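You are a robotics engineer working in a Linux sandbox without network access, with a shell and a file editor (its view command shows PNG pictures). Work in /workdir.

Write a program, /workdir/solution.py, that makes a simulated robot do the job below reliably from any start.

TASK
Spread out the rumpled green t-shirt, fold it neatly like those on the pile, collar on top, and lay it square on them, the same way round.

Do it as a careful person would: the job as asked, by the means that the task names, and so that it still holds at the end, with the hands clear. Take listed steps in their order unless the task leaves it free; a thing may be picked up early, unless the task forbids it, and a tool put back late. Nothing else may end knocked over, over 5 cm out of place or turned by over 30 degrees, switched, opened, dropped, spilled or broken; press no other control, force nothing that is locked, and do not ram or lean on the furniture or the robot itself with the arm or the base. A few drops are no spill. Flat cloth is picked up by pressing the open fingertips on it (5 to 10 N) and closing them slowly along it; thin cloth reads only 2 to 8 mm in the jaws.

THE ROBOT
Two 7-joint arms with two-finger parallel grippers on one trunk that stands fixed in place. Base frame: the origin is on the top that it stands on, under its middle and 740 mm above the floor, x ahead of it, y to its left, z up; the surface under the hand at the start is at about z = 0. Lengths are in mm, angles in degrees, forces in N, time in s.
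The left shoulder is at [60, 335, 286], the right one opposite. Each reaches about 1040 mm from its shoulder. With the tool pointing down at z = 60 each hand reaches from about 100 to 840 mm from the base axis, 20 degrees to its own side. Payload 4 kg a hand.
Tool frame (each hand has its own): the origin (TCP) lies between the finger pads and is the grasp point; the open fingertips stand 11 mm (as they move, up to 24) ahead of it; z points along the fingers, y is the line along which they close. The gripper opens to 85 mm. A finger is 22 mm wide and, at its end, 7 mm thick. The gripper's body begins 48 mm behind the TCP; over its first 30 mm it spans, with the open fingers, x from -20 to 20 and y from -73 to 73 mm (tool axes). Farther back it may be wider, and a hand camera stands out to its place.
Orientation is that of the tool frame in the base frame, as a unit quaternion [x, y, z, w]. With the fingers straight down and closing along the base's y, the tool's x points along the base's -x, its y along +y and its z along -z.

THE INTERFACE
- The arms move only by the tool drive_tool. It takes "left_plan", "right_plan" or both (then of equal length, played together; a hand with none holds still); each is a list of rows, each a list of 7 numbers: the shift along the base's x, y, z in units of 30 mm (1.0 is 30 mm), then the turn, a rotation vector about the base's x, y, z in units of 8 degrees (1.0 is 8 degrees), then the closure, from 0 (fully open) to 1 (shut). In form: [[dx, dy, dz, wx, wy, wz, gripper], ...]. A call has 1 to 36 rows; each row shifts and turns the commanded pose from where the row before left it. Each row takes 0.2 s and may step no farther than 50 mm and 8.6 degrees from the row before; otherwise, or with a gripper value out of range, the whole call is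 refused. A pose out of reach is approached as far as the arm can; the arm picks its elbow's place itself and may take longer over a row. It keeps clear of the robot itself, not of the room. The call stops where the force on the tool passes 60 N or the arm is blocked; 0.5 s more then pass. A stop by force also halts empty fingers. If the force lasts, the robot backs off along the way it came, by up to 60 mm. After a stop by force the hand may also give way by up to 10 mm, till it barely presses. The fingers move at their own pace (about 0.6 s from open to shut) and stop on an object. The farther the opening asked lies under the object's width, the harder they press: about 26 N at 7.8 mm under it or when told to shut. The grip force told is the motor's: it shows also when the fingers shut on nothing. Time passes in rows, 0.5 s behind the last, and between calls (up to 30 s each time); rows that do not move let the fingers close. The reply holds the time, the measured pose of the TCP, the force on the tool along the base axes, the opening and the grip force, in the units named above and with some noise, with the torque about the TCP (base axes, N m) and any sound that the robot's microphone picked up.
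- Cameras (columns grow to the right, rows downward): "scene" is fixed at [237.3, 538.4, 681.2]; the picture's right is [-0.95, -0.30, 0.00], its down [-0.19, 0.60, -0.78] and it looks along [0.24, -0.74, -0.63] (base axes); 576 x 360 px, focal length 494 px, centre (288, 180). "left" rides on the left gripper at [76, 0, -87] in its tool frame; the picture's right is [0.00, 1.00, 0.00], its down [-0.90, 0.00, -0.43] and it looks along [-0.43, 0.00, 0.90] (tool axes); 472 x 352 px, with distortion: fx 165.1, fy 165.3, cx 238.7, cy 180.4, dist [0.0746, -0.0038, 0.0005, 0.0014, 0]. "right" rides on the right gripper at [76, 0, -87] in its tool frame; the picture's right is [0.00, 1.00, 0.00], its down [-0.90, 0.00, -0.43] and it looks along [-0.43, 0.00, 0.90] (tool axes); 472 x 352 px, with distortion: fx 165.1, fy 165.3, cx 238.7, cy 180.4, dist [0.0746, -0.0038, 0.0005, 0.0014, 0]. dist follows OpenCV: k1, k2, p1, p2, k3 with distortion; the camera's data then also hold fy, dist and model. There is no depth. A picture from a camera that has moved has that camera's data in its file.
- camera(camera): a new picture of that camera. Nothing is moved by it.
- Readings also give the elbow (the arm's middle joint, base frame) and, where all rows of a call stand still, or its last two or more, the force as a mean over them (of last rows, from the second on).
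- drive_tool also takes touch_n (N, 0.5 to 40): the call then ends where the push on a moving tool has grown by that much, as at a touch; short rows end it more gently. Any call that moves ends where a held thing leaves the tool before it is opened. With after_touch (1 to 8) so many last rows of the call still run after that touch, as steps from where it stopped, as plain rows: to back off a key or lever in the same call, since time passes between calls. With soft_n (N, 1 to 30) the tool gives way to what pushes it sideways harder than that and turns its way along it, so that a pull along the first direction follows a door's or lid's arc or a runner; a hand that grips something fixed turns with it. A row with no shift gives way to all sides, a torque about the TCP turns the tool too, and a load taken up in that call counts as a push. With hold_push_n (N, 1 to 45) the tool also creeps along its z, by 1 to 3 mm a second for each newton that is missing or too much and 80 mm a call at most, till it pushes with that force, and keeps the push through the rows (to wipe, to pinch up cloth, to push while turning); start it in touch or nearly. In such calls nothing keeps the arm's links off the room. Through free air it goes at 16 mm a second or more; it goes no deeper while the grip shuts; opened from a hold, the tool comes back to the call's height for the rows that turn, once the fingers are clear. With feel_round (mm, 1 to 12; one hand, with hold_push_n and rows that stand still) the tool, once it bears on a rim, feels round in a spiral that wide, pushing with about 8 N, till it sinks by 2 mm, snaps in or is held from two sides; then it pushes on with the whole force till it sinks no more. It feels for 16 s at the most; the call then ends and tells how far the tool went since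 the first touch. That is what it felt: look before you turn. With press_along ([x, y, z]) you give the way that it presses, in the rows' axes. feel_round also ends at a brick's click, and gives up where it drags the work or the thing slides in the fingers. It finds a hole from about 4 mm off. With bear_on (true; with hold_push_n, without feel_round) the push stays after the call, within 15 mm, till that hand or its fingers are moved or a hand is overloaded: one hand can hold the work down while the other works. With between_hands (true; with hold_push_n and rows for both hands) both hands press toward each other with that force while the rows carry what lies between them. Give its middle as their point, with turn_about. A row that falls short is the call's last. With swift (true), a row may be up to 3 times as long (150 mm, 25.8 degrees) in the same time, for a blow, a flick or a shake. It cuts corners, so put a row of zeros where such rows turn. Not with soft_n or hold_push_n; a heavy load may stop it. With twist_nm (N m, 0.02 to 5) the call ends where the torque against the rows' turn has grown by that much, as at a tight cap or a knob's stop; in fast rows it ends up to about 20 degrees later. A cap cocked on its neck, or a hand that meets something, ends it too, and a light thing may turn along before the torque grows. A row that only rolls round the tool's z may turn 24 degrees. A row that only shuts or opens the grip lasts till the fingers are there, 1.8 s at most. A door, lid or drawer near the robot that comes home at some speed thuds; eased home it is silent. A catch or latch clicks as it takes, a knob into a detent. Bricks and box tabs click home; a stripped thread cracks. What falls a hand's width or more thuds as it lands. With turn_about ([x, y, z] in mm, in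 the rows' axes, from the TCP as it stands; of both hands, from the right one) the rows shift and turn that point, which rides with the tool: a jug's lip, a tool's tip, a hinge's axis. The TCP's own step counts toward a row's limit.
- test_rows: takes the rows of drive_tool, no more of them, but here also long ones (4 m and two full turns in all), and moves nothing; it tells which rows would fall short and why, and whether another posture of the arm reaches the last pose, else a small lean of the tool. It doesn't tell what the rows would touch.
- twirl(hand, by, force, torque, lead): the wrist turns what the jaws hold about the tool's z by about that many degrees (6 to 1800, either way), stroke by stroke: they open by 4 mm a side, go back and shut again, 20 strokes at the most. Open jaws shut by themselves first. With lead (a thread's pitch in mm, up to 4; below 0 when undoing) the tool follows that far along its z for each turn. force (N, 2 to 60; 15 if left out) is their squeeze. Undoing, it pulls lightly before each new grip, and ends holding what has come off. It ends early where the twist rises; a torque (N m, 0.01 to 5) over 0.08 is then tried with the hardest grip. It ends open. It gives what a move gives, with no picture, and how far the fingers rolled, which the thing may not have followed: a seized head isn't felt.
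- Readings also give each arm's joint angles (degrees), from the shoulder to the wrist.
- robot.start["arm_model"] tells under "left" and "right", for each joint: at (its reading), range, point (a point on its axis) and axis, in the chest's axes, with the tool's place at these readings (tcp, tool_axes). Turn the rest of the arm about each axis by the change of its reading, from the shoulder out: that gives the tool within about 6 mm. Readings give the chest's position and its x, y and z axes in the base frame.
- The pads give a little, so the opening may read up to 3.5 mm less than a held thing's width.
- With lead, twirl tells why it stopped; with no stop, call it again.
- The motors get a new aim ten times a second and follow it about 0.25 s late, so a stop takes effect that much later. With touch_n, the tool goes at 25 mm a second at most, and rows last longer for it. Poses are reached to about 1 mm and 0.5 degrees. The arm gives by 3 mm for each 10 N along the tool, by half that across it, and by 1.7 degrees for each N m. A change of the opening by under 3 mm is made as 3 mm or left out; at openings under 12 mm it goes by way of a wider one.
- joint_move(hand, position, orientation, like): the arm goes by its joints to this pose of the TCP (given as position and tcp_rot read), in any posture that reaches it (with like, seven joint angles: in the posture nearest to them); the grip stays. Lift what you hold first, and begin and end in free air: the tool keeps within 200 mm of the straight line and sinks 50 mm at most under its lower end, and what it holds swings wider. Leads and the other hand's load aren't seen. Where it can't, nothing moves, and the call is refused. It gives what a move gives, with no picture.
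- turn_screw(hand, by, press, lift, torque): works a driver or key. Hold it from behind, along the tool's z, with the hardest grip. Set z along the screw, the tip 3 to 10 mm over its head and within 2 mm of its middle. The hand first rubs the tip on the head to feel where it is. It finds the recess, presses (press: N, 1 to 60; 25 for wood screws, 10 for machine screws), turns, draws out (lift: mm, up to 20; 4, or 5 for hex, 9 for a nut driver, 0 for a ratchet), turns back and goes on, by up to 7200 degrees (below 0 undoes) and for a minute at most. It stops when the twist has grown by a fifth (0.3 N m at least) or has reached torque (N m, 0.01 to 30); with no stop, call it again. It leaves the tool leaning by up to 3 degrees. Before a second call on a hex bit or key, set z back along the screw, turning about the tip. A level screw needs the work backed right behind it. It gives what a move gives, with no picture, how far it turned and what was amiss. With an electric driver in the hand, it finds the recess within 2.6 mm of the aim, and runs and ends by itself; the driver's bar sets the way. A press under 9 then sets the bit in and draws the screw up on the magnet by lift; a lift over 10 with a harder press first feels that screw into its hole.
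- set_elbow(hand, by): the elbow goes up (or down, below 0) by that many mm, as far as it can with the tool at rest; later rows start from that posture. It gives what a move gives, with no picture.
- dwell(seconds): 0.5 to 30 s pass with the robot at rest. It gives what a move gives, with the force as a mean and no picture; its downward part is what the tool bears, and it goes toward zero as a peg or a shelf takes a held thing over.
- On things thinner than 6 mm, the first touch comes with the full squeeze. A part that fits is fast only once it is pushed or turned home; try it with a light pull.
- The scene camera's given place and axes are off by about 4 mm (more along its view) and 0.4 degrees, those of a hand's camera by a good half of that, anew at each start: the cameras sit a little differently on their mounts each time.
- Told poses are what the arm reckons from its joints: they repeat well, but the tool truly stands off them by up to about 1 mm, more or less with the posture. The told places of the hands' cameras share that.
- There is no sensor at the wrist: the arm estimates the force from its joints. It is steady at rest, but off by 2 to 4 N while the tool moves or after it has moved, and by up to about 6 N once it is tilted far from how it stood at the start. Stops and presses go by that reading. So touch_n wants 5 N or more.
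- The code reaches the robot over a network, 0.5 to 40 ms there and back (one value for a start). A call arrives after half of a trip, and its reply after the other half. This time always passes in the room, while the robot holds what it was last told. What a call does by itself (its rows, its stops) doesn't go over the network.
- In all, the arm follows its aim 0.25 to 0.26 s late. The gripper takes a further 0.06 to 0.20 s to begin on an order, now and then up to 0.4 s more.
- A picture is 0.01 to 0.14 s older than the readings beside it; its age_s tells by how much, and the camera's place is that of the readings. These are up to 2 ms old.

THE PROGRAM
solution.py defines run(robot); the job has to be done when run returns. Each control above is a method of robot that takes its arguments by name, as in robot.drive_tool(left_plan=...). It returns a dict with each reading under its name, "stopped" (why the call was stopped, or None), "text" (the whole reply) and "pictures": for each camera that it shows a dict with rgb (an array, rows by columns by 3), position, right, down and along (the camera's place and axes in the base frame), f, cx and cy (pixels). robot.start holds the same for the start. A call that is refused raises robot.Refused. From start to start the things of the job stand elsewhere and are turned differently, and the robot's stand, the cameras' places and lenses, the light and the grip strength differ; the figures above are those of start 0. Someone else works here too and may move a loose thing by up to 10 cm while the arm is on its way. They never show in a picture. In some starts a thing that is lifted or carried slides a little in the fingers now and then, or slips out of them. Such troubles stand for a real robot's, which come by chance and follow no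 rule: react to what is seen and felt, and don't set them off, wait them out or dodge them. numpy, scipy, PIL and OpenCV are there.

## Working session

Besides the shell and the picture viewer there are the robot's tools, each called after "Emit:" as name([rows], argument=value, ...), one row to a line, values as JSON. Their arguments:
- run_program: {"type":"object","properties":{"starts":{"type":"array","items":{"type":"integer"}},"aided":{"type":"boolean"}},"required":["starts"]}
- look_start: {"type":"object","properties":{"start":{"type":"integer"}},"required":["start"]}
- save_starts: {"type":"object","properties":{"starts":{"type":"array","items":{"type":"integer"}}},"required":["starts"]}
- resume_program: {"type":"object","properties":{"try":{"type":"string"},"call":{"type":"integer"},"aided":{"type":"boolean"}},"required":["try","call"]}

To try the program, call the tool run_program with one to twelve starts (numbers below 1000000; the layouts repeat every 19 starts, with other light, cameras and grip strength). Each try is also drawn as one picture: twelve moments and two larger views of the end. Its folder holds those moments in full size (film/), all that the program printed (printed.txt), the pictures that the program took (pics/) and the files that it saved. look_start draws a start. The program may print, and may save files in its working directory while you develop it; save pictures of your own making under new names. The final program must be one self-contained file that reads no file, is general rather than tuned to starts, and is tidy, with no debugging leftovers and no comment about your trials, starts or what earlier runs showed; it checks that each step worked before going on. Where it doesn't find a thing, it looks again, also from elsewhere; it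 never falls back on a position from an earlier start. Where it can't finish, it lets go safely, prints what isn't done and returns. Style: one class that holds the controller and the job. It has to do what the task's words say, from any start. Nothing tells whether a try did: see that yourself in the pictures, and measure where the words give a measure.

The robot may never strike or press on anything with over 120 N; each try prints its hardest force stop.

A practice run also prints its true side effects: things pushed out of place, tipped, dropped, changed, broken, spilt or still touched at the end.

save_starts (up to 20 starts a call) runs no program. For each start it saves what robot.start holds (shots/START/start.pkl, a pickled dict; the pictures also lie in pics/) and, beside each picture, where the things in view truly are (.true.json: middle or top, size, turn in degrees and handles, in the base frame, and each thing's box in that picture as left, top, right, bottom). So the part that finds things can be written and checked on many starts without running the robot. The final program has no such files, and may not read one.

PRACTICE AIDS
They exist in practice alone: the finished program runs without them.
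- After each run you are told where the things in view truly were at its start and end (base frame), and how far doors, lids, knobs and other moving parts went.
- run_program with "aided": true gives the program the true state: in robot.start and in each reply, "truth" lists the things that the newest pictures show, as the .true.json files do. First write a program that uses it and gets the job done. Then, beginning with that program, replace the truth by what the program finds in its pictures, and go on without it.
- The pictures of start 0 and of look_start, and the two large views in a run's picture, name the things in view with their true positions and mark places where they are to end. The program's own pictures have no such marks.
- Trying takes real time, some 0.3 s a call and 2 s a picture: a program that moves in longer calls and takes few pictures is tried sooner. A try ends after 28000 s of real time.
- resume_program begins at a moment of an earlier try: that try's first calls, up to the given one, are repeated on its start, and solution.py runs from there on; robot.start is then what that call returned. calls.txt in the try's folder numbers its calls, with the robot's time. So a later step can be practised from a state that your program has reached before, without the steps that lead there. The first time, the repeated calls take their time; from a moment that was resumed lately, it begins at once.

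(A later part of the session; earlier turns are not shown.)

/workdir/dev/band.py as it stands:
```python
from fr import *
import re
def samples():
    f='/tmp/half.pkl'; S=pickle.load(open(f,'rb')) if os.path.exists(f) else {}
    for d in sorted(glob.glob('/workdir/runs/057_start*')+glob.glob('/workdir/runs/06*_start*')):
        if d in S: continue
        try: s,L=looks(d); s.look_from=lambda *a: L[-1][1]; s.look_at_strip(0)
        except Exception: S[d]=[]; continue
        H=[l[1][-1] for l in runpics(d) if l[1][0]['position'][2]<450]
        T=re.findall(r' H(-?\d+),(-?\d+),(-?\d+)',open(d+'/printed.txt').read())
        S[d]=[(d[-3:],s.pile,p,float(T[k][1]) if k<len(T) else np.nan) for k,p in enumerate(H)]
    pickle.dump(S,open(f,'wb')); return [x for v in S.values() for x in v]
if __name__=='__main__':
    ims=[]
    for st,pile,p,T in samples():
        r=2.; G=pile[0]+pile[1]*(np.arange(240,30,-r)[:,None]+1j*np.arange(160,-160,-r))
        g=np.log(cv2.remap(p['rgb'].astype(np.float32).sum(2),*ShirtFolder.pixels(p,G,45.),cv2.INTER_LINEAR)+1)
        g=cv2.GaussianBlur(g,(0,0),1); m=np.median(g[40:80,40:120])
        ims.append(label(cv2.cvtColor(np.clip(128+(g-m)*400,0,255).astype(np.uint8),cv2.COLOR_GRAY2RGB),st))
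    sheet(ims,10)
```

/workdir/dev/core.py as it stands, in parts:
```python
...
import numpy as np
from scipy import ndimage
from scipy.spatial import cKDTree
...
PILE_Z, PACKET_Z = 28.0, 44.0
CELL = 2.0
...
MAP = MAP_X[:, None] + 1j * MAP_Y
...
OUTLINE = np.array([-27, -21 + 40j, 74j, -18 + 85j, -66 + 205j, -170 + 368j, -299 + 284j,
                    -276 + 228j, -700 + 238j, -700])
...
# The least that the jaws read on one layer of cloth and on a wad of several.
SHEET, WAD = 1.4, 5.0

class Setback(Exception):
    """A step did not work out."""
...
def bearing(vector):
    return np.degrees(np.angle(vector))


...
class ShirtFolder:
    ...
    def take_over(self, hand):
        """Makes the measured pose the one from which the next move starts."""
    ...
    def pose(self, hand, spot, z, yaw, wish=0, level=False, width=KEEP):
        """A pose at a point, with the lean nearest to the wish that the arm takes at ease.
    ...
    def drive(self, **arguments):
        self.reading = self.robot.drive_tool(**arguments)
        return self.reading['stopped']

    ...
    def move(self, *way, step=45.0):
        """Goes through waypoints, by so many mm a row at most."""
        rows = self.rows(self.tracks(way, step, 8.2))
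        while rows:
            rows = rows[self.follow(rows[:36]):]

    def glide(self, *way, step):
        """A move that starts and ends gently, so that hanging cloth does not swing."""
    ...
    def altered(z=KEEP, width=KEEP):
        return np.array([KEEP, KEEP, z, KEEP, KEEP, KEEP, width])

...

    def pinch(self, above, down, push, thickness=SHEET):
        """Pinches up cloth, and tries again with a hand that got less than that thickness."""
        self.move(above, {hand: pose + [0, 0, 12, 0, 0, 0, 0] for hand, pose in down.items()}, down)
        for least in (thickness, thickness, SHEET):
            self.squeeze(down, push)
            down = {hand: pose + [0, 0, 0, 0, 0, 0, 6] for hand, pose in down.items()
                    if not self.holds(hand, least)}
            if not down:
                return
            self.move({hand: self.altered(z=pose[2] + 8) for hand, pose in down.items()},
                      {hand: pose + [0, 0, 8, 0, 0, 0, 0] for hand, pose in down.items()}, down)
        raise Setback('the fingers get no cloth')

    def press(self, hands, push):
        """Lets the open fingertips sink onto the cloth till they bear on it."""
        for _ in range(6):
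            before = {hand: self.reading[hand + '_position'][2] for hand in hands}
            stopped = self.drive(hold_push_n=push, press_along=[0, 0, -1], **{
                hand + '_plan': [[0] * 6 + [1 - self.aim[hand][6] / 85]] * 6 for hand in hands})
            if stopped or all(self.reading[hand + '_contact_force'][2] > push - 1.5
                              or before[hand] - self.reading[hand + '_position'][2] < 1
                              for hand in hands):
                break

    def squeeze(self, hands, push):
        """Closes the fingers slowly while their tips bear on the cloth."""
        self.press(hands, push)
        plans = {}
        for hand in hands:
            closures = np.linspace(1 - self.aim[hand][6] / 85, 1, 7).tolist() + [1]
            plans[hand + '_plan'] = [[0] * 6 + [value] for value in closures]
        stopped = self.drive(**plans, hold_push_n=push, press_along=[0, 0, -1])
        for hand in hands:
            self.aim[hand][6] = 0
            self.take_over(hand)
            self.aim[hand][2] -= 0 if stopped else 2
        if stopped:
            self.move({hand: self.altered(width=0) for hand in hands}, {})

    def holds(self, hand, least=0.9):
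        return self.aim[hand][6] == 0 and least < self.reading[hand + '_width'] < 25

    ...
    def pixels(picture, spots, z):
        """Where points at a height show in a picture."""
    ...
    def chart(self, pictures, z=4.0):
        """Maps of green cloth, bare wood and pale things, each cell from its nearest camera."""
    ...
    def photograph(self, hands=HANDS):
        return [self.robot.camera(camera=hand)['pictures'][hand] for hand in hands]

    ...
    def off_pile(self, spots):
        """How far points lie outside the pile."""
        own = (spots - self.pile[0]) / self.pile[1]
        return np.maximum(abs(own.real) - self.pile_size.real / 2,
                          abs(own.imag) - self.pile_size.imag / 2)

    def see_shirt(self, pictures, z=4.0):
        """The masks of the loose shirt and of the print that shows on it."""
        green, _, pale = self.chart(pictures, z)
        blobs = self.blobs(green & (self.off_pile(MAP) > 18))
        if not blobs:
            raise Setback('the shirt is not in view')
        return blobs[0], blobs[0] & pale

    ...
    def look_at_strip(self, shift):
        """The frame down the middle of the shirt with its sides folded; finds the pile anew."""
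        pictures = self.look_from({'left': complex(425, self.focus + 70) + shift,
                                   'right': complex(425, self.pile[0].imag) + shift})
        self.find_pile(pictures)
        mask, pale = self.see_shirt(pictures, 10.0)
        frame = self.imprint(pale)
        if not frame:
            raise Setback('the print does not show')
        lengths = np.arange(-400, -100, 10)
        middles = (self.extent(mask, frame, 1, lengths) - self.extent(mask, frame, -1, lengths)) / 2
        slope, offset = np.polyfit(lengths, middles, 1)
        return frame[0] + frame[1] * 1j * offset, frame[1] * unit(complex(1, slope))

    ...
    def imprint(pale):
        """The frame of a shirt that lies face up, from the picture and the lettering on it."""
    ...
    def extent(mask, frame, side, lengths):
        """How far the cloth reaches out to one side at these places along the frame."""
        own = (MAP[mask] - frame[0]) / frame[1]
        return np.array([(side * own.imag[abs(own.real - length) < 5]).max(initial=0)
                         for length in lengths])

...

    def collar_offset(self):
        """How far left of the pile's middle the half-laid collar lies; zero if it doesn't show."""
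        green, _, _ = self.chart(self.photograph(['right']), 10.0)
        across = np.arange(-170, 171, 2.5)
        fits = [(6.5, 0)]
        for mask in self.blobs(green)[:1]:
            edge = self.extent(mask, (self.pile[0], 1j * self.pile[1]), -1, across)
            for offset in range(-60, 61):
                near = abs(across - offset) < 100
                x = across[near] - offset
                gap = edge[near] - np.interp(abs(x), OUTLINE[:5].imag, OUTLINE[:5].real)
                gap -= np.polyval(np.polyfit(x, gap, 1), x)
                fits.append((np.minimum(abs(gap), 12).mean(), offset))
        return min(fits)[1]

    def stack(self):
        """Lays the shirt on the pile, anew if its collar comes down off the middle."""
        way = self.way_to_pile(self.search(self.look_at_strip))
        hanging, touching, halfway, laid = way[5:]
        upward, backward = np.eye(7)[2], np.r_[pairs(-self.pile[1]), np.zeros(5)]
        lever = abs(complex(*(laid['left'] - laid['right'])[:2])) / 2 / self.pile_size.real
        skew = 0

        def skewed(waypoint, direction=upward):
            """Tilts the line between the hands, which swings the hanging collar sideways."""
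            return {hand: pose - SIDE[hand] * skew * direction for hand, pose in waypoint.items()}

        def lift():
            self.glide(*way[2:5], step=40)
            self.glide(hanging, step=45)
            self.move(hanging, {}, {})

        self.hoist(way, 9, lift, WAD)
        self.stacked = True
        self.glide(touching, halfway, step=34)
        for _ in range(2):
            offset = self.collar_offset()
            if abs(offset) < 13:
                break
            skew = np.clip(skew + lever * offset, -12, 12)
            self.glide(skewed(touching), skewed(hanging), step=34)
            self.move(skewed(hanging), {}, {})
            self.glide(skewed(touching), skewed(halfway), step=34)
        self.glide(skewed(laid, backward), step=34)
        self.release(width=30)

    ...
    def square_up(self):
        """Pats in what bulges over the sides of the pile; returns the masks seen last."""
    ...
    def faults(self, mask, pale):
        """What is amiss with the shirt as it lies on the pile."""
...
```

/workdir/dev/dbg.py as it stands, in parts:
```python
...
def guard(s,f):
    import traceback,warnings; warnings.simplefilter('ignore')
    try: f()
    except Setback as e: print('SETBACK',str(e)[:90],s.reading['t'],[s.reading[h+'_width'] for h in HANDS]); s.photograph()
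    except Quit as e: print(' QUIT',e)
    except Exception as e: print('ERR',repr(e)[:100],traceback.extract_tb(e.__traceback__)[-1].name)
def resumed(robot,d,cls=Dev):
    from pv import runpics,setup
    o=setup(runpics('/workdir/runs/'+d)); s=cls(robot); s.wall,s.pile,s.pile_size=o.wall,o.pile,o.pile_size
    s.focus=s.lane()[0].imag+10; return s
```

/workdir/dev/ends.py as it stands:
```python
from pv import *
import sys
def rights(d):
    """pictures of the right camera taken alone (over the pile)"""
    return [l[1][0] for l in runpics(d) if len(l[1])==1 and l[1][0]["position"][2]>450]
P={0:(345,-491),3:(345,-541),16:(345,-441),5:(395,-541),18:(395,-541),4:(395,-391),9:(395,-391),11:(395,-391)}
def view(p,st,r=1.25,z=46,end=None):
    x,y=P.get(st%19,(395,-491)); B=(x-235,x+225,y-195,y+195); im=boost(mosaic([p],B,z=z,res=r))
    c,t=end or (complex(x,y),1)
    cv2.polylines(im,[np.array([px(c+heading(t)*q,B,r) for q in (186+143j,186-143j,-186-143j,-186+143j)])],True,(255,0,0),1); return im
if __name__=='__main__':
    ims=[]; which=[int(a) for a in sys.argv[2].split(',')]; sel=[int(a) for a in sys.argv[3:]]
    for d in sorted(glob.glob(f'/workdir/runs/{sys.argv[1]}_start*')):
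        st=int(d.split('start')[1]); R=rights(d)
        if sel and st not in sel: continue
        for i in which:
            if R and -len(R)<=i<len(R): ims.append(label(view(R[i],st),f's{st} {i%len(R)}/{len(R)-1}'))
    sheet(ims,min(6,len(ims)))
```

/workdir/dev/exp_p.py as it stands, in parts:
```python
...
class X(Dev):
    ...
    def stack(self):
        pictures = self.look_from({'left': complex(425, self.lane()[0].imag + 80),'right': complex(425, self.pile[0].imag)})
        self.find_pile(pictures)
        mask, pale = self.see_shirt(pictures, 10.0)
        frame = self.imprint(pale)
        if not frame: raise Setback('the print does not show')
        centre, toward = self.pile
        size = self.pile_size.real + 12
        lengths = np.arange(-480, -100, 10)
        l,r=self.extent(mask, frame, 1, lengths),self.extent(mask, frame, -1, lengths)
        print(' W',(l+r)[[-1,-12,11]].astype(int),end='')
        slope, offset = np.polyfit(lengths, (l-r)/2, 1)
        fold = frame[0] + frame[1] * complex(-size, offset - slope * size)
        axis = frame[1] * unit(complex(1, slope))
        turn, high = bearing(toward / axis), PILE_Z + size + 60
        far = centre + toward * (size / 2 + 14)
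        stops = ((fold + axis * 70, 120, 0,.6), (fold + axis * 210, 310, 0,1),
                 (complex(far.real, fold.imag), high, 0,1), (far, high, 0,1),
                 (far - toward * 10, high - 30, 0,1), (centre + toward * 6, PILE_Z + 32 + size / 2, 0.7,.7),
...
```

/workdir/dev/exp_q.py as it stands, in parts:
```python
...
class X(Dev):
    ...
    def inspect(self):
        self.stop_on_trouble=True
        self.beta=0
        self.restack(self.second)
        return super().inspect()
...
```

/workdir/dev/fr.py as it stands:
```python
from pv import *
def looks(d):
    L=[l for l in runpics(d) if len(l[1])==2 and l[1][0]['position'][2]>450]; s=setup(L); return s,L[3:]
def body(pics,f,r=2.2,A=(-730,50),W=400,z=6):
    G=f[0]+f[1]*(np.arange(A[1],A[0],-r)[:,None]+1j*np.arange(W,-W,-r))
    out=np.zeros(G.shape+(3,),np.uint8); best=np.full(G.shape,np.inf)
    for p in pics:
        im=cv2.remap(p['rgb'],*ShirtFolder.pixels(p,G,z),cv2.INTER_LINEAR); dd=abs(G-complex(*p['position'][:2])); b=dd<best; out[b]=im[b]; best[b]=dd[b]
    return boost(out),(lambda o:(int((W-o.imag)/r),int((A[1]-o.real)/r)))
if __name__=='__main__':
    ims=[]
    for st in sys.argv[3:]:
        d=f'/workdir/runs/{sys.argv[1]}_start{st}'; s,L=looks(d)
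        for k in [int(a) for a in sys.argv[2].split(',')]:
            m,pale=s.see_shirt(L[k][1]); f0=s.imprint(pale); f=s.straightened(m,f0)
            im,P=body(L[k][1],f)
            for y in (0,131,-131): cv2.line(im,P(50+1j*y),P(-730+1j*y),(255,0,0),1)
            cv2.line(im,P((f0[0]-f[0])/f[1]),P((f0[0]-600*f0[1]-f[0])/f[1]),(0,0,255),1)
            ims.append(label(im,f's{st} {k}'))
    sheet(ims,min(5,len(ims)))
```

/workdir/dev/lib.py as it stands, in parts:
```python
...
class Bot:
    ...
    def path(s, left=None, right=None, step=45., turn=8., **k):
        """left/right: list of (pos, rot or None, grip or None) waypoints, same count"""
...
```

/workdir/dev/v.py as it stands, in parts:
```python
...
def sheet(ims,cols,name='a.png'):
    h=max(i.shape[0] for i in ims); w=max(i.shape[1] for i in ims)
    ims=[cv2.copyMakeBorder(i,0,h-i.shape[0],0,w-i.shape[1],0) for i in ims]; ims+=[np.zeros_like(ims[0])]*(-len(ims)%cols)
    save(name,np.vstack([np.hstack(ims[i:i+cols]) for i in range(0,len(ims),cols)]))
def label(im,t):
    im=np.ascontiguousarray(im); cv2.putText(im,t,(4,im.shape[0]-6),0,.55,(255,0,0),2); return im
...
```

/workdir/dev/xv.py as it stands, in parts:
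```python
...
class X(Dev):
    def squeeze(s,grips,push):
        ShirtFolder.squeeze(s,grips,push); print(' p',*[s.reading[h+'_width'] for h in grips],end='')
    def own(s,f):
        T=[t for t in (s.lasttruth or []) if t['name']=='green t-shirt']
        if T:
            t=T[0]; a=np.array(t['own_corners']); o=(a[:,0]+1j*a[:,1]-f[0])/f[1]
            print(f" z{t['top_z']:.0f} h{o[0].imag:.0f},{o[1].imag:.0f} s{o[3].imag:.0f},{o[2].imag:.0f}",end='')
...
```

```bash
cd /workdir/dev; python - <<'EOF'
s=open('core.py').read()
def rep(a,b):
    global s
    assert s.count(a)==1,(s.count(a),a); s=s.replace(a,b)
def between(a,b,new):
    global s
    i=s.index(a); j=s.index(b,i); s=s[:i]+new+s[j:]
between("    def pinch(self","    def press(self",'''    def pinch(self, above, down, push, thickness=SHEET):
        """Pinches up cloth; a hand that gets too little smooths it out and tries again."""
        self.move(above, {hand: pose + [0, 0, 12, 0, 0, 0, 0] for hand, pose in down.items()}, down)
        widths = {hand: pose[6] for hand, pose in down.items()}
        for least in (thickness, thickness, SHEET):
            self.press(widths, push)
            self.slide(dict.fromkeys(widths, 0), push)
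            widths = {hand: width + 3 for hand, width in widths.items()
                      if not self.holds(hand, least)}
            if not widths:
                return
            self.slide(widths, push)
        raise Setback('the fingers get no cloth')

''')
between("    def squeeze(self","    def holds(self",'''    def slide(self, widths, push):
        """Closes or opens the fingers slowly while their tips bear on the cloth."""
        plans = {}
        for hand, width in widths.items():
            openings = np.linspace(self.aim[hand][6], width, 7).tolist() + [float(width)]
            plans[hand + '_plan'] = [[0] * 6 + [1 - opening / 85] for opening in openings]
        stopped = self.drive(**plans, hold_push_n=push, press_along=[0, 0, -1])
        for hand, width in widths.items():
            self.aim[hand][6] = width
            self.take_over(hand)
            self.aim[hand][2] -= 0 if stopped else 2
        if stopped:
            self.move({hand: self.altered(width=width) for hand, width in widths.items()}, {})

''')
rep("SHEET, WAD = 1.4, 5.0","SHEET, WAD = 1.4, 4.5")
between("    def collar_offset(self","    def stack(self",'''    def collar_offset(self):
        """How far left of the pile's middle the half-laid collar lies, by its edge and its band."""
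        picture, = self.photograph(['right'])
        centre, toward = self.pile
        along, across = np.arange(90, 240, CELL), np.arange(-170, 171, CELL)
        edge = self.extent(self.chart([picture], 10.0)[0] & (self.off_pile(MAP) < 60),
                           (centre, 1j * toward), -1, across)
        u, v = self.pixels(picture, centre + toward * (along[:, None] + 1j * across), PILE_Z)
        light = cv2.remap(picture['rgb'].sum(2, dtype=np.float32), u, v, cv2.INTER_LINEAR)
        light = np.log(cv2.GaussianBlur(light, (0, 0), 1.2) + 1)
        dark = np.clip(np.minimum(light[:-20], light[20:]) - light[10:-10], 0, 0.08)
        dark = np.pad(dark, ((10, 40), (0, 0)))

        def misfit(offset):
            near, band = abs(across - offset) <= 100, np.flatnonzero(abs(across - offset) <= 64)
            x = across - offset
            gap = edge[near] - np.interp(abs(x[near]), OUTLINE[:5].imag, OUTLINE[:5].real)
            gap -= np.polyval(np.polyfit(x[near], gap, 1), x[near])
            arcs = [np.round((sag * (x[band] / 64) ** 2 - x[band] * offset / 400) / CELL)
                    for sag in (24, 36, 48, 60)]
            shade = max(dark[np.arange(8, 55)[:, None] + arc.astype(int), band].mean(1).max()
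                        for arc in arcs)
            return np.minimum(abs(gap), 12).mean() - 300 * shade

        return min(range(-70, 71, 2), key=misfit)

''')
rep('''        lengths = np.arange(-400, -100, 10)
        middles = (self.extent(mask, frame, 1, lengths) - self.extent(mask, frame, -1, lengths)) / 2
        slope, offset = np.polyfit(lengths, middles, 1)''','''        lengths = np.arange(-480, -100, 10)
        middles = (self.extent(mask, frame, 1, lengths) - self.extent(mask, frame, -1, lengths)) / 2
        slope, offset = stats.siegelslopes(middles, lengths)''')
rep("from scipy import ndimage","from scipy import ndimage, stats")
open('core.py','w').write(s)
EOF
cat > chk2.py <<'EOF'
from band import *
import core_060
s=ShirtFolder(Fake); s.pile_size=356+280j; E=[]; t=time.time()
for st,pile,p,T in samples():
    s.pile=pile; s.photograph=lambda h:[p]; o=s.collar_offset(); E.append(o-T); print(st,o,end=' | ')
print(np.nanmean(E),np.nanstd(E),(time.time()-t)/len(E))
for d in sorted(glob.glob('/workdir/runs/056_start*')+glob.glob('/workdir/runs/057_start*')+glob.glob('/workdir/runs/060_start*')):
    s,L=looks(d); s.look_from=lambda *a: L[-1][1]; f=s.look_at_strip(0); g=core_060.ShirtFolder.look_at_strip(s,0); pr=s.imprint(s.see_shirt(L[-1][1],10.)[1])
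    print(d[-3:],f'{bearing(f[1]/g[1]):.1f} {bearing(f[1]/pr[1]):.1f} {((f[0]-368*f[1]-g[0])/g[1]).imag:.0f}',end=' | ')
EOF
python chk2.py
```

```text
330 8 | 330 0 | 331 4 | 331 -12 | 332 6 | 332 2 | 333 14 | 333 0 | 334 -6 | 335 -2 | 336 -18 | 336 -10 | 337 -2 | 338 6 | 338 -10 | 339 14 | 339 0 | 340 2 | 340 -10 | 341 -2 | 342 -18 | 342 -12 | 343 12 | 343 2 | 344 10 | 344 -2 | 345 8 | 345 8 | 346 10 | 346 -2 | 347 36 | 347 16 | 348 -4 | 349 8 | 350 -8 | 351 44 | 352 6 | 353 46 | 353 44 | -8.5 5.324471804789654 0.044043467595027044
318 0.2 0.1 -1 | 319 -0.2 2.1 1 | 320 -0.1 -0.8 0 | 321 -0.6 4.6 1 | 322 -0.1 1.0 0 | 323 -0.2 -1.1 1 | 324 -0.5 -0.3 0 | 325 0.0 -0.1 -0 | 326 -0.5 -1.9 1 | 327 -0.3 -1.0 0 | 328 0.5 4.7 -2 | 329 -0.1 -0.1 0 | 330 0.1 -0.7 -0 | 331 0.1 0.7 -0 | 332 -0.0 -2.5 0 | 333 0.1 -2.1 -0 | 334 0.1 -0.4 -0 | 335 0.0 -0.6 -0 | 336 0.4 0.9 -1 | 337 -0.0 -0.7 0 | 338 -0.2 1.6 1 | 339 -0.1 -4.0 0 | 340 0.1 -1.5 -0 | 341 -0.1 1.9 0 | 342 -2.3 2.0 2 | 343 -0.4 -0.9 1 | 344 -0.2 -0.1 0 | 345 -0.3 0.2 0 | 346 0.1 -1.3 -1 | 347 -0.2 -0.6 1 | 348 -0.0 0.0 0 | 349 -0.1 -0.7 0 | 350 0.1 -0.3 -0 | 351 -0.1 -1.2 0 | 352 -0.2 0.3 0 | 353 -0.1 -2.2 0 | 
```

```bash
cd /workdir/dev; cat > chk3.py <<'EOF'
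from band import *
import core, inspect, textwrap
src=textwrap.dedent(inspect.getsource(ShirtFolder.collar_offset)); S=samples()
for w,z in ((60,28),(100,28),(150,28),(300,28),(150,15),(300,15),(300,5)):
    ns=dict(vars(core)); exec(src.replace('300 * shade',f'{w} * shade').replace('PILE_Z',f'{z}.'),ns)
    s=ShirtFolder(Fake); s.pile_size=356+280j; E=[];O=[]
    for st,pile,p,T in S:
        s.pile=pile; s.photograph=lambda h:[p]; o=ns['collar_offset'](s); E.append(o-T); O.append(o)
    print(w,z,f'{np.nanmean(E):.1f} {np.nanstd(E):.1f}',O[20:])
EOF
python chk3.py
```

```text
60 28 -5.9 5.2 [-20, -14, 12, 2, 18, -2, 24, 10, 12, 0, 36, 14, -4, 10, 0, 42, 10, 46, 40]
100 28 -6.5 4.9 [-20, -14, 12, 2, 18, -2, 8, 10, 10, 0, 36, 14, -4, 10, 0, 42, 10, 46, 40]
150 28 -7.4 5.1 [-20, -14, 12, 2, 10, -2, 8, 8, 10, -2, 36, 14, -4, 8, -8, 42, 10, 46, 44]
300 28 -8.5 5.3 [-18, -12, 12, 2, 10, -2, 8, 8, 10, -2, 36, 16, -4, 8, -8, 44, 6, 46, 44]
150 15 -6.8 5.2 [-18, -12, 12, 2, 10, -2, 10, 10, 10, 0, 38, 16, -4, 12, -8, 46, 10, 48, 44]
300 15 -8.3 6.4 [-14, -12, 12, 2, 10, -2, 10, 10, 10, -2, 38, 16, -4, 10, -8, 46, 0, 48, 46]
300 5 -8.0 7.1 [-16, -12, 12, 2, 12, -2, 10, 8, 12, -2, 40, 16, -4, 12, -8, 52, 6, 50, 48]
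```

```bash
cd /workdir/dev; python - <<'EOF'
s=open('core.py').read()
def rep(a,b):
    global s
    assert s.count(a)==1,(s.count(a),a); s=s.replace(a,b)
rep("300 * shade","80 * shade")
between=s[s.index("        lever = abs("):s.index("        def skewed(")]
rep(between,'''        lever = 0.6 * abs(complex(*(laid['left'] - laid['right'])[:2])) / self.pile_size.real
        skew = 3

''')
rep('''            self.glide(hanging, step=45)
            self.move(hanging, {}, {})
''','''            self.glide(skewed(hanging), step=45)
            self.move(skewed(hanging), {}, {})
''')
rep("        self.glide(touching, halfway, step=34)\n","        self.glide(skewed(touching), skewed(halfway), step=34)\n")
rep("abs(offset) < 13","abs(offset) < 14")
rep("skew + lever * offset, -12, 12","skew + lever * offset, -14, 16")
open('core.py','w').write(s)
for f in ('xv.py','dbg.py'):
    t=open(f).read()
    t=t.replace("    def squeeze(s,grips,push):\n        ShirtFolder.squeeze(s,grips,push); print(' p',*[s.reading[h+'_width'] for h in grips],end='')","    def slide(s,grips,push):\n        ShirtFolder.slide(s,grips,push); print(' p',*[s.reading[h+'_width'] for h in grips],end='')")
    t=t.replace("def squeeze(s,grips,push):\n        super().squeeze(grips,push)","def slide(s,grips,push):\n        super().slide(grips,push)")
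    open(f,'w').write(t)
EOF
cat > exp_y.py <<'EOF'
import sys; sys.path.insert(0,'/workdir/dev')
from xv import *
class Y(X):
    once=True
    def holds(s,hand,least=0.9):
        if least==WAD and hand=='left' and s.once: s.once=False; return False
        return super().holds(hand,least)
    def slide(s,grips,push):
        super().slide(grips,push); print(' z',*[s.reading[h+'_position'][2] for h in grips],'f',*[s.reading[h+'_contact_force'][2] for h in grips],end='')
    def collar_offset(s):
        o=super().collar_offset(); print(f' H{o}',end=''); s.own(s.pile); return o
def run(robot):
    s=resumed(robot,'057_start332',Y)
    def f(): s.stack(); print(s.faults(*s.square_up()))
    guard(s,f)
EOF
python mock.py core.py 060_start353 | tail -3; cp exp_y.py ../solution.py
```

```text
Left side folded, right side folded.
The shirt lies folded on the pile.
  t 124 calls 69
```

Emit:
resume_program(try="057_start332", call=63, aided=true)

```text
start 332: the program ran to its end; ended at 196 s after 25 calls; force stops 0; side effects: none; picture: runs/061_start332/film.png
truly, at the start (base frame, mm): green t-shirt middle [406.0, 117.0, 9.0], its own corners (two of the hem, then the upper outer ends) [[323.0, -4.0, 10.0], [484.0, 23.0, 38.0], [450.0, -163.0, 1.0], [307.0, 101.0, 7.0]], the middle of its top edge [628.0, 178.0, 2.0], 39% lying open; folded green t-shirt middle [395.0, -391.0, 29.0], turned -89.0 degrees; folded green t-shirt middle [413.0, -398.0, 9.0], turned -91.0 degrees
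truly, at the end (base frame, mm): green t-shirt middle [378.0, -395.0, 52.0], its own corners (two of the hem, then the upper outer ends) [[494.0, -328.0, 43.0], [495.0, -456.0, 44.0], [482.0, -405.0, 43.0], [467.0, -368.0, 46.0]], the middle of its top edge [574.0, -383.0, 41.0], 30% lying open; folded green t-shirt middle [395.0, -391.0, 29.0], turned -89.0 degrees; folded green t-shirt middle [413.0, -398.0, 9.0], turned -91.0 degrees
truly, parts that move: plant carton left top flap turns from 90 (shut) to 0 (open) degrees: 0 at the start, 0 to 0 on the way, 0 at the end; plant carton front top flap turns from 90 (shut) to 0 (open) degrees: 0 at the start, 0 to 0 on the way, 0 at the end; plant carton left wall turns from 90 (shut) to 0 (open) degrees: 2 at the start, 2 to 2 on the way, 2 at the end
 z29 h54,-26 s84,-52 p 6.8 7.1 z 28.3 29.2 f 9.9 9.0 p 58.3 z 24.3 f 8.8 p 6.5 z 28.1 f 8.2 H6 z242 h70,-64 s30,-11 | z76 h65,-68 s26,-13 | z76 h65,-63 s26,-11[]
```

```bash
cd /workdir/dev; cat > rv.py <<'EOF'
from ends import *
ims=[]
for r in sys.argv[1:]:
    for d in sorted(glob.glob(f'/workdir/runs/{r}_start*')):
        R=rights(d); st=int(d[-3:]); ims+=[label(view(p,st),f'{r} {st}') for p in R[-2:]]
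sheet(ims,6 if len(ims)>6 else len(ims))
EOF
python rv.py 061
```

```text
(no output)
```

View /workdir/dev/a.png

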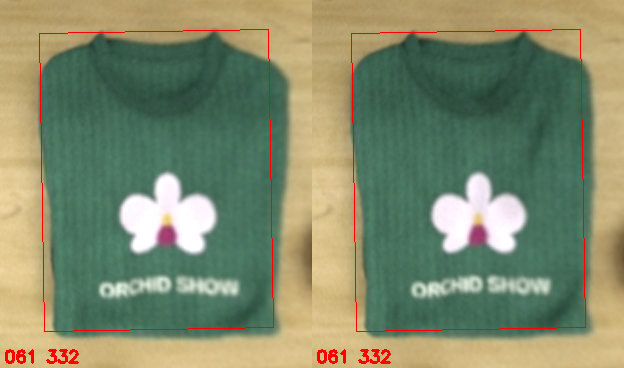

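```bash
cd /workdir/dev; awk 'length>100{print FILENAME": "FNR": "length}' core.py; cp core.py ../solution.py; sed -n '/def stack/,/def pat/p' core.py
```

```text
    def stack(self):
        """Lays the shirt on the pile, anew if its collar comes down off the middle."""
        way = self.way_to_pile(self.search(self.look_at_strip))
        hanging, touching, halfway, laid = way[5:]
        upward, backward = np.eye(7)[2], np.r_[pairs(-self.pile[1]), np.zeros(5)]
        lever = 0.6 * abs(complex(*(laid['left'] - laid['right'])[:2])) / self.pile_size.real
        skew = 3

        def skewed(waypoint, direction=upward):
            """Tilts the line between the hands, which swings the hanging collar sideways."""
            return {hand: pose - SIDE[hand] * skew * direction for hand, pose in waypoint.items()}

        def lift():
            self.glide(*way[2:5], step=40)
            self.glide(skewed(hanging), step=45)
            self.move(skewed(hanging), {}, {})

        self.hoist(way, 9, lift, WAD)
        self.stacked = True
        self.glide(skewed(touching), skewed(halfway), step=34)
        for _ in range(2):
            offset = self.collar_offset()
            if abs(offset) < 14:
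                break
            skew = np.clip(skew + lever * offset, -14, 16)
            self.glide(skewed(touching), skewed(hanging), step=34)
            self.move(skewed(hanging), {}, {})
            self.glide(skewed(touching), skewed(halfway), step=34)
        self.glide(skewed(laid, backward), step=34)
        self.release(width=30)

    def pat(self, side, along, edge, goal):
```

Emit:
run_program(starts=[354,355,356,357,358,359,360,361,362,363,364,365])

```text
start 354: the program ran to its end; ended at 162 s after 80 calls; force stops 0; side effects: none; picture: runs/062_start354/film.png
truly, at the start (base frame, mm): green t-shirt middle [434.0, 36.0, 9.0], its own corners (two of the hem, then the upper outer ends) [[335.0, -73.0, 10.0], [499.0, -68.0, 38.0], [440.0, -248.0, 1.0], [335.0, 33.0, 7.0]], the middle of its top edge [663.0, 67.0, 2.0], 39% lying open; folded green t-shirt middle [395.0, -491.0, 29.0], turned -89.0 degrees; folded green t-shirt middle [413.0, -498.0, 9.0], turned -91.0 degrees
truly, at the end (base frame, mm): green t-shirt middle [385.0, -485.0, 55.0], its own corners (two of the hem, then the upper outer ends) [[516.0, -388.0, 54.0], [500.0, -572.0, 41.0], [469.0, -555.0, 45.0], [486.0, -434.0, 52.0]], the middle of its top edge [581.0, -484.0, 41.0], 30% lying open
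truly, parts that move: plant carton left top flap turns from 90 (shut) to 0 (open) degrees: 0 at the start, 0 to 0 on the way, 0 at the end; plant carton front top flap turns from 90 (shut) to 0 (open) degrees: 0 at the start, 0 to 0 on the way, 0 at the end; plant carton left wall turns from 90 (shut) to 0 (open) degrees: 2 at the start, 2 to 2 on the way, 2 at the end
Left side untidy, right side untidy.
Left side open, right side open.
Left side folded, right side open.
Left side folded, right side folded.
Not done with the shirt: its collar is out of place.

start 355: the program ran to its end; ended at 207 s after 103 calls; force stops 0; side effects: none; picture: runs/062_start355/film.png
truly, at the start (base frame, mm): green t-shirt middle [342.0, 33.0, 9.0], its own corners (two of the hem, then the upper outer ends) [[320.0, -112.0, 10.0], [453.0, -18.0, 38.0], [504.0, -200.0, 1.0], [260.0, -25.0, 7.0]], the middle of its top edge [515.0, 185.0, 2.0], 39% lying open; folded green t-shirt middle [395.0, -491.0, 29.0], turned -89.0 degrees; folded green t-shirt middle [413.0, -498.0, 9.0], turned -91.0 degrees
truly, at the end (base frame, mm): green t-shirt middle [386.0, -495.0, 57.0], its own corners (two of the hem, then the upper outer ends) [[485.0, -403.0, 45.0], [510.0, -622.0, 43.0], [483.0, -585.0, 46.0], [517.0, -406.0, 43.0]], the middle of its top edge [558.0, -493.0, 42.0], 27% lying open; folded green t-shirt middle [395.0, -491.0, 29.0], turned -89.0 degrees; folded green t-shirt middle [413.0, -498.0, 9.0], turned -91.0 degrees
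truly, parts that move: plant carton left top flap turns from 90 (shut) to 0 (open) degrees: 0 at the start, 0 to 0 on the way, 0 at the end; plant carton front top flap turns from 90 (shut) to 0 (open) degrees: 0 at the start, 0 to 0 on the way, 0 at the end; plant carton left wall turns from 90 (shut) to 0 (open) degrees: 2 at the start, 2 to 2 on the way, 2 at the end
Left side untidy, right side untidy.
Left side sleeve in, right side open.
Left side sleeve in, right side open.
Left side open, right side open.
Left side folded, right side open.
Left side folded, right side folded.
Not done with the shirt: its collar is out of place.

start 356: the program ran to its end; ended at 158 s after 83 calls; force stops 0; side effects: none; picture: runs/062_start356/film.png
truly, at the start (base frame, mm): green t-shirt middle [380.0, 16.0, 9.0], its own corners (two of the hem, then the upper outer ends) [[311.0, -113.0, 10.0], [468.0, -68.0, 38.0], [455.0, -257.0, 1.0], [284.0, -11.0, 7.0]], the middle of its top edge [594.0, 102.0, 2.0], 39% lying open; folded green t-shirt middle [395.0, -491.0, 29.0], turned -89.0 degrees; folded green t-shirt middle [413.0, -498.0, 9.0], turned -91.0 degrees
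truly, at the end (base frame, mm): green t-shirt middle [379.0, -490.0, 52.0], its own corners (two of the hem, then the upper outer ends) [[491.0, -407.0, 44.0], [500.0, -544.0, 41.0], [495.0, -514.0, 46.0], [457.0, -436.0, 49.0]], the middle of its top edge [568.0, -472.0, 41.0], 29% lying open; folded green t-shirt middle [395.0, -491.0, 29.0], turned -89.0 degrees; folded green t-shirt middle [413.0, -498.0, 9.0], turned -91.0 degrees
Left side untidy, right side untidy.
Left side sleeve in, right side open.
Left side open, right side open.
Left side folded, right side open.
Left side folded, right side folded.
The shirt lies folded on the pile.

start 357: the program ran to its end; ended at 150 s after 77 calls; force stops 0; side effects: none; picture: runs/062_start357/film.png
truly, at the start (base frame, mm): green t-shirt middle [364.0, -3.0, 9.0], its own corners (two of the hem, then the upper outer ends) [[315.0, -141.0, 10.0], [463.0, -74.0, 38.0], [478.0, -262.0, 1.0], [273.0, -44.0, 7.0]], the middle of its top edge [563.0, 113.0, 2.0], 39% lying open; folded green t-shirt middle [395.0, -491.0, 29.0], turned -89.0 degrees; folded green t-shirt middle [413.0, -498.0, 9.0], turned -91.0 degrees
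truly, at the end (base frame, mm): green t-shirt middle [380.0, -489.0, 54.0], its own corners (two of the hem, then the upper outer ends) [[485.0, -406.0, 45.0], [468.0, -515.0, 46.0], [477.0, -521.0, 46.0], [464.0, -443.0, 56.0]], the middle of its top edge [566.0, -494.0, 54.0], 29% lying open
Left side untidy, right side untidy.
Left side sleeve in, right side open.
Left side open, right side open.
Left side folded, right side open.
Left side folded, right side folded.
The shirt lies folded on the pile.

start 358: the program ran to its end; ended at 177 s after 89 calls; force stops 0; side effects: none; picture: runs/062_start358/film.png
truly, at the start (base frame, mm): green t-shirt middle [395.0, 64.0, 9.0], its own corners (two of the hem, then the upper outer ends) [[312.0, -57.0, 10.0], [473.0, -30.0, 38.0], [439.0, -216.0, 1.0], [296.0, 48.0, 7.0]], the middle of its top edge [617.0, 126.0, 2.0], 39% lying open; folded green t-shirt middle [345.0, -441.0, 29.0], turned -89.0 degrees; folded green t-shirt middle [363.0, -448.0, 9.0], turned -91.0 degrees
truly, at the end (base frame, mm): green t-shirt middle [321.0, -437.0, 53.0], its own corners (two of the hem, then the upper outer ends) [[428.0, -370.0, 45.0], [429.0, -489.0, 51.0], [420.0, -461.0, 43.0], [413.0, -388.0, 45.0]], the middle of its top edge [512.0, -407.0, 41.0], 28% lying open; folded green t-shirt middle [345.0, -441.0, 29.0], turned -89.0 degrees; folded green t-shirt middle [363.0, -448.0, 9.0], turned -91.0 degrees
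Left side untidy, right side untidy.
Left side sleeve in, right side open.
Left side open, right side open.
Left side folded, right side open.
Left side folded, right side folded.
The shirt lies folded on the pile.

start 359: the program ran to its end; ended at 187 s after 95 calls; force stops 0; side effects: none; picture: runs/062_start359/film.png
truly, at the start (base frame, mm): green t-shirt middle [358.0, 30.0, 9.0], its own corners (two of the hem, then the upper outer ends) [[318.0, -111.0, 10.0], [462.0, -34.0, 38.0], [490.0, -221.0, 1.0], [270.0, -17.0, 7.0]], the middle of its top edge [549.0, 160.0, 2.0], 39% lying open; folded green t-shirt middle [395.0, -491.0, 29.0], turned -89.0 degrees; folded green t-shirt middle [413.0, -498.0, 9.0], turned -91.0 degrees
truly, at the end (base frame, mm): green t-shirt middle [384.0, -490.0, 54.0], its own corners (two of the hem, then the upper outer ends) [[492.0, -405.0, 44.0], [496.0, -549.0, 43.0], [485.0, -514.0, 42.0], [468.0, -424.0, 45.0]], the middle of its top edge [572.0, -499.0, 41.0], 29% lying open; folded green t-shirt middle [395.0, -491.0, 29.0], turned -89.0 degrees; folded green t-shirt middle [413.0, -498.0, 9.0], turned -91.0 degrees
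truly, parts that move: plant carton left top flap turns from 90 (shut) to 0 (open) degrees: 0 at the start, 0 to 0 on the way, 0 at the end; plant carton front top flap turns from 90 (shut) to 0 (open) degrees: 0 at the start, 0 to 0 on the way, 0 at the end
Left side untidy, right side untidy.
Left side sleeve in, right side open.
Left side sleeve in, right side open.
Left side sleeve in, right side open.
Left side folded, right side open.
Left side folded, right side folded.
The shirt lies folded on the pile.

start 360: the program ran to its end; ended at 172 s after 81 calls; force stops 0; side effects: none; picture: runs/062_start360/film.png
truly, at the start (base frame, mm): green t-shirt middle [426.0, -6.0, 9.0], its own corners (two of the hem, then the upper outer ends) [[315.0, -102.0, 10.0], [477.0, -117.0, 38.0], [397.0, -288.0, 1.0], [326.0, 4.0, 7.0]], the middle of its top edge [656.0, -3.0, 2.0], 39% lying open; folded green t-shirt middle [395.0, -541.0, 29.0], turned -89.0 degrees; folded green t-shirt middle [413.0, -548.0, 9.0], turned -91.0 degrees
truly, at the end (base frame, mm): green t-shirt middle [382.0, -548.0, 53.0], its own corners (two of the hem, then the upper outer ends) [[521.0, -472.0, 55.0], [511.0, -622.0, 44.0], [493.0, -542.0, 45.0], [462.0, -471.0, 61.0]], the middle of its top edge [568.0, -528.0, 41.0], 29% lying open; folded green t-shirt middle [395.0, -540.0, 29.0], turned -88.0 degrees
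truly, parts that move: plant carton left top flap turns from 90 (shut) to 0 (open) degrees: 0 at the start, 0 to 0 on the way, 0 at the end; plant carton front top flap turns from 90 (shut) to 0 (open) degrees: 0 at the start, 0 to 0 on the way, 0 at the end; plant carton left wall turns from 90 (shut) to 0 (open) degrees: 2 at the start, 2 to 2 on the way, 2 at the end
Left side untidy, right side untidy.
Left side open, right side open.
Left side folded, right side open.
Left side folded, right side folded.
The shirt lies folded on the pile.

start 361: the program ran to its end; ended at 175 s after 90 calls; force stops 0; side effects: none; picture: runs/062_start361/film.png
truly, at the start (base frame, mm): green t-shirt middle [368.0, 57.0, 9.0], its own corners (two of the hem, then the upper outer ends) [[257.0, -39.0, 10.0], [419.0, -54.0, 38.0], [339.0, -225.0, 1.0], [268.0, 67.0, 7.0]], the middle of its top edge [598.0, 60.0, 2.0], 39% lying open; folded green t-shirt middle [345.0, -491.0, 29.0], turned -89.0 degrees; folded green t-shirt middle [363.0, -498.0, 9.0], turned -91.0 degrees
truly, at the end (base frame, mm): green t-shirt middle [332.0, -490.0, 53.0], its own corners (two of the hem, then the upper outer ends) [[461.0, -407.0, 44.0], [445.0, -557.0, 46.0], [423.0, -497.0, 53.0], [418.0, -460.0, 45.0]], the middle of its top edge [521.0, -477.0, 41.0], 29% lying open; folded green t-shirt middle [345.0, -491.0, 29.0], turned -89.0 degrees; folded green t-shirt middle [363.0, -498.0, 9.0], turned -91.0 degrees
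truly, parts that move: plant carton left top flap turns from 90 (shut) to 0 (open) degrees: 0 at the start, 0 to 0 on the way, 0 at the end; plant carton front top flap turns from 90 (shut) to 0 (open) degrees: 0 at the start, 0 to 0 on the way, 0 at the end; plant carton left wall turns from 90 (shut) to 0 (open) degrees: 2 at the start, 2 to 2 on the way, 2 at the end
Left side untidy, right side untidy.
Left side sleeve in, right side open.
Left side open, right side open.
Left side folded, right side open.
Left side folded, right side folded.
The shirt lies folded on the pile.

start 362: the program ran to its end; ended at 189 s after 90 calls; force stops 0; side effects: none; picture: runs/062_start362/film.png
truly, at the start (base frame, mm): green t-shirt middle [357.0, -19.0, 9.0], its own corners (two of the hem, then the upper outer ends) [[294.0, -151.0, 10.0], [449.0, -99.0, 38.0], [445.0, -288.0, 1.0], [262.0, -50.0, 7.0]], the middle of its top edge [566.0, 78.0, 2.0], 39% lying open; folded green t-shirt middle [395.0, -491.0, 29.0], turned -89.0 degrees; folded green t-shirt middle [413.0, -498.0, 9.0], turned -91.0 degrees
truly, at the end (base frame, mm): green t-shirt middle [385.0, -494.0, 53.0], its own corners (two of the hem, then the upper outer ends) [[535.0, -368.0, 48.0], [483.0, -551.0, 44.0], [490.0, -518.0, 41.0], [477.0, -450.0, 45.0]], the middle of its top edge [574.0, -489.0, 41.0], 29% lying open; folded green t-shirt middle [395.0, -491.0, 29.0], turned -89.0 degrees; folded green t-shirt middle [413.0, -498.0, 9.0], turned -91.0 degrees
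truly, parts that move: plant carton left top flap turns from 90 (shut) to 0 (open) degrees: 0 at the start, 0 to 0 on the way, 0 at the end; plant carton front top flap turns from 90 (shut) to 0 (open) degrees: 0 at the start, 0 to 0 on the way, 0 at the end; plant carton left wall turns from 90 (shut) to 0 (open) degrees: 2 at the start, 2 to 2 on the way, 2 at the end
Left side untidy, right side untidy.
Left side sleeve in, right side open.
Left side open, right side open.
Left side folded, right side open.
Left side folded, right side folded.
The shirt lies folded on the pile.

start 363: the program ran to its end; ended at 186 s after 91 calls; force stops 0; side effects: none; picture: runs/062_start363/film.png
truly, at the start (base frame, mm): green t-shirt middle [388.0, 4.0, 9.0], its own corners (two of the hem, then the upper outer ends) [[342.0, -135.0, 10.0], [489.0, -65.0, 38.0], [507.0, -253.0, 1.0], [298.0, -38.0, 7.0]], the middle of its top edge [585.0, 124.0, 2.0], 39% lying open; folded green t-shirt middle [395.0, -491.0, 29.0], turned -89.0 degrees; folded green t-shirt middle [413.0, -498.0, 9.0], turned -91.0 degrees
truly, at the end (base frame, mm): green t-shirt middle [388.0, -493.0, 54.0], its own corners (two of the hem, then the upper outer ends) [[502.0, -437.0, 46.0], [498.0, -569.0, 47.0], [493.0, -516.0, 40.0], [494.0, -426.0, 50.0]], the middle of its top edge [587.0, -496.0, 30.0], 30% lying open; folded green t-shirt middle [395.0, -491.0, 29.0], turned -89.0 degrees; folded green t-shirt middle [413.0, -498.0, 9.0], turned -91.0 degrees
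truly, parts that move: plant carton left top flap turns from 90 (shut) to 0 (open) degrees: 0 at the start, 0 to 0 on the way, 0 at the end; plant carton front top flap turns from 90 (shut) to 0 (open) degrees: 0 at the start, 0 to 0 on the way, 0 at the end; plant carton left wall turns from 90 (shut) to 0 (open) degrees: 2 at the start, 2 to 2 on the way, 2 at the end
Left side untidy, right side untidy.
Left side sleeve in, right side open.
Left side open, right side open.
Left side folded, right side open.
Left side folded, right side folded.
The shirt lies folded on the pile.

start 364: the program ran to its end; ended at 196 s after 93 calls; force stops 0; side effects: none; picture: runs/062_start364/film.png
truly, at the start (base frame, mm): green t-shirt middle [306.0, -22.0, 9.0], its own corners (two of the hem, then the upper outer ends) [[229.0, -146.0, 10.0], [388.0, -112.0, 38.0], [363.0, -299.0, 1.0], [209.0, -42.0, 7.0]], the middle of its top edge [525.0, 50.0, 2.0], 39% lying open; folded green t-shirt middle [345.0, -541.0, 29.0], turned -89.0 degrees; folded green t-shirt middle [363.0, -548.0, 9.0], turned -91.0 degrees
truly, at the end (base frame, mm): green t-shirt middle [329.0, -538.0, 51.0], its own corners (two of the hem, then the upper outer ends) [[444.0, -445.0, 48.0], [436.0, -597.0, 45.0], [461.0, -584.0, 42.0], [419.0, -474.0, 44.0]], the middle of its top edge [527.0, -520.0, 41.0], 31% lying open; folded green t-shirt middle [345.0, -541.0, 29.0], turned -89.0 degrees; folded green t-shirt middle [363.0, -548.0, 9.0], turned -91.0 degrees
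truly, parts that move: plant carton left top flap turns from 90 (shut) to 0 (open) degrees: 0 at the start, 0 to 0 on the way, 0 at the end; plant carton front top flap turns from 90 (shut) to 0 (open) degrees: 0 at the start, 0 to 0 on the way, 0 at the end; plant carton left wall turns from 90 (shut) to 0 (open) degrees: 2 at the start, 2 to 2 on the way, 2 at the end
Left side untidy, right side untidy.
Left side sleeve in, right side open.
Left side open, right side open.
Left side folded, right side open.
Left side folded, right side folded.
The shirt lies folded on the pile.

start 365: the program ran to its end; ended at 205 s after 96 calls; force stops 0; side effects: none; picture: runs/062_start365/film.png
truly, at the start (base frame, mm): green t-shirt middle [353.0, 100.0, 9.0], its own corners (two of the hem, then the upper outer ends) [[284.0, -29.0, 10.0], [441.0, 16.0, 38.0], [427.0, -173.0, 1.0], [257.0, 73.0, 7.0]], the middle of its top edge [567.0, 186.0, 2.0], 39% lying open; folded green t-shirt middle [395.0, -391.0, 29.0], turned -89.0 degrees; folded green t-shirt middle [413.0, -398.0, 9.0], turned -91.0 degrees
truly, at the end (base frame, mm): green t-shirt middle [375.0, -395.0, 52.0], its own corners (two of the hem, then the upper outer ends) [[509.0, -317.0, 43.0], [501.0, -464.0, 43.0], [469.0, -415.0, 50.0], [438.0, -368.0, 59.0]], the middle of its top edge [560.0, -387.0, 44.0], 29% lying open; folded green t-shirt middle [395.0, -391.0, 29.0], turned -89.0 degrees; folded green t-shirt middle [413.0, -398.0, 9.0], turned -91.0 degrees
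truly, parts that move: plant carton left top flap turns from 90 (shut) to 0 (open) degrees: 0 at the start, 0 to 0 on the way, 0 at the end; plant carton front top flap turns from 90 (shut) to 0 (open) degrees: 0 at the start, 0 to 0 on the way, 0 at the end
Left side untidy, right side untidy.
Left side sleeve in, right side open.
Left side open, right side open.
Left side folded, right side open.
Left side folded, right side folded.
The shirt lies folded on the pile.
```

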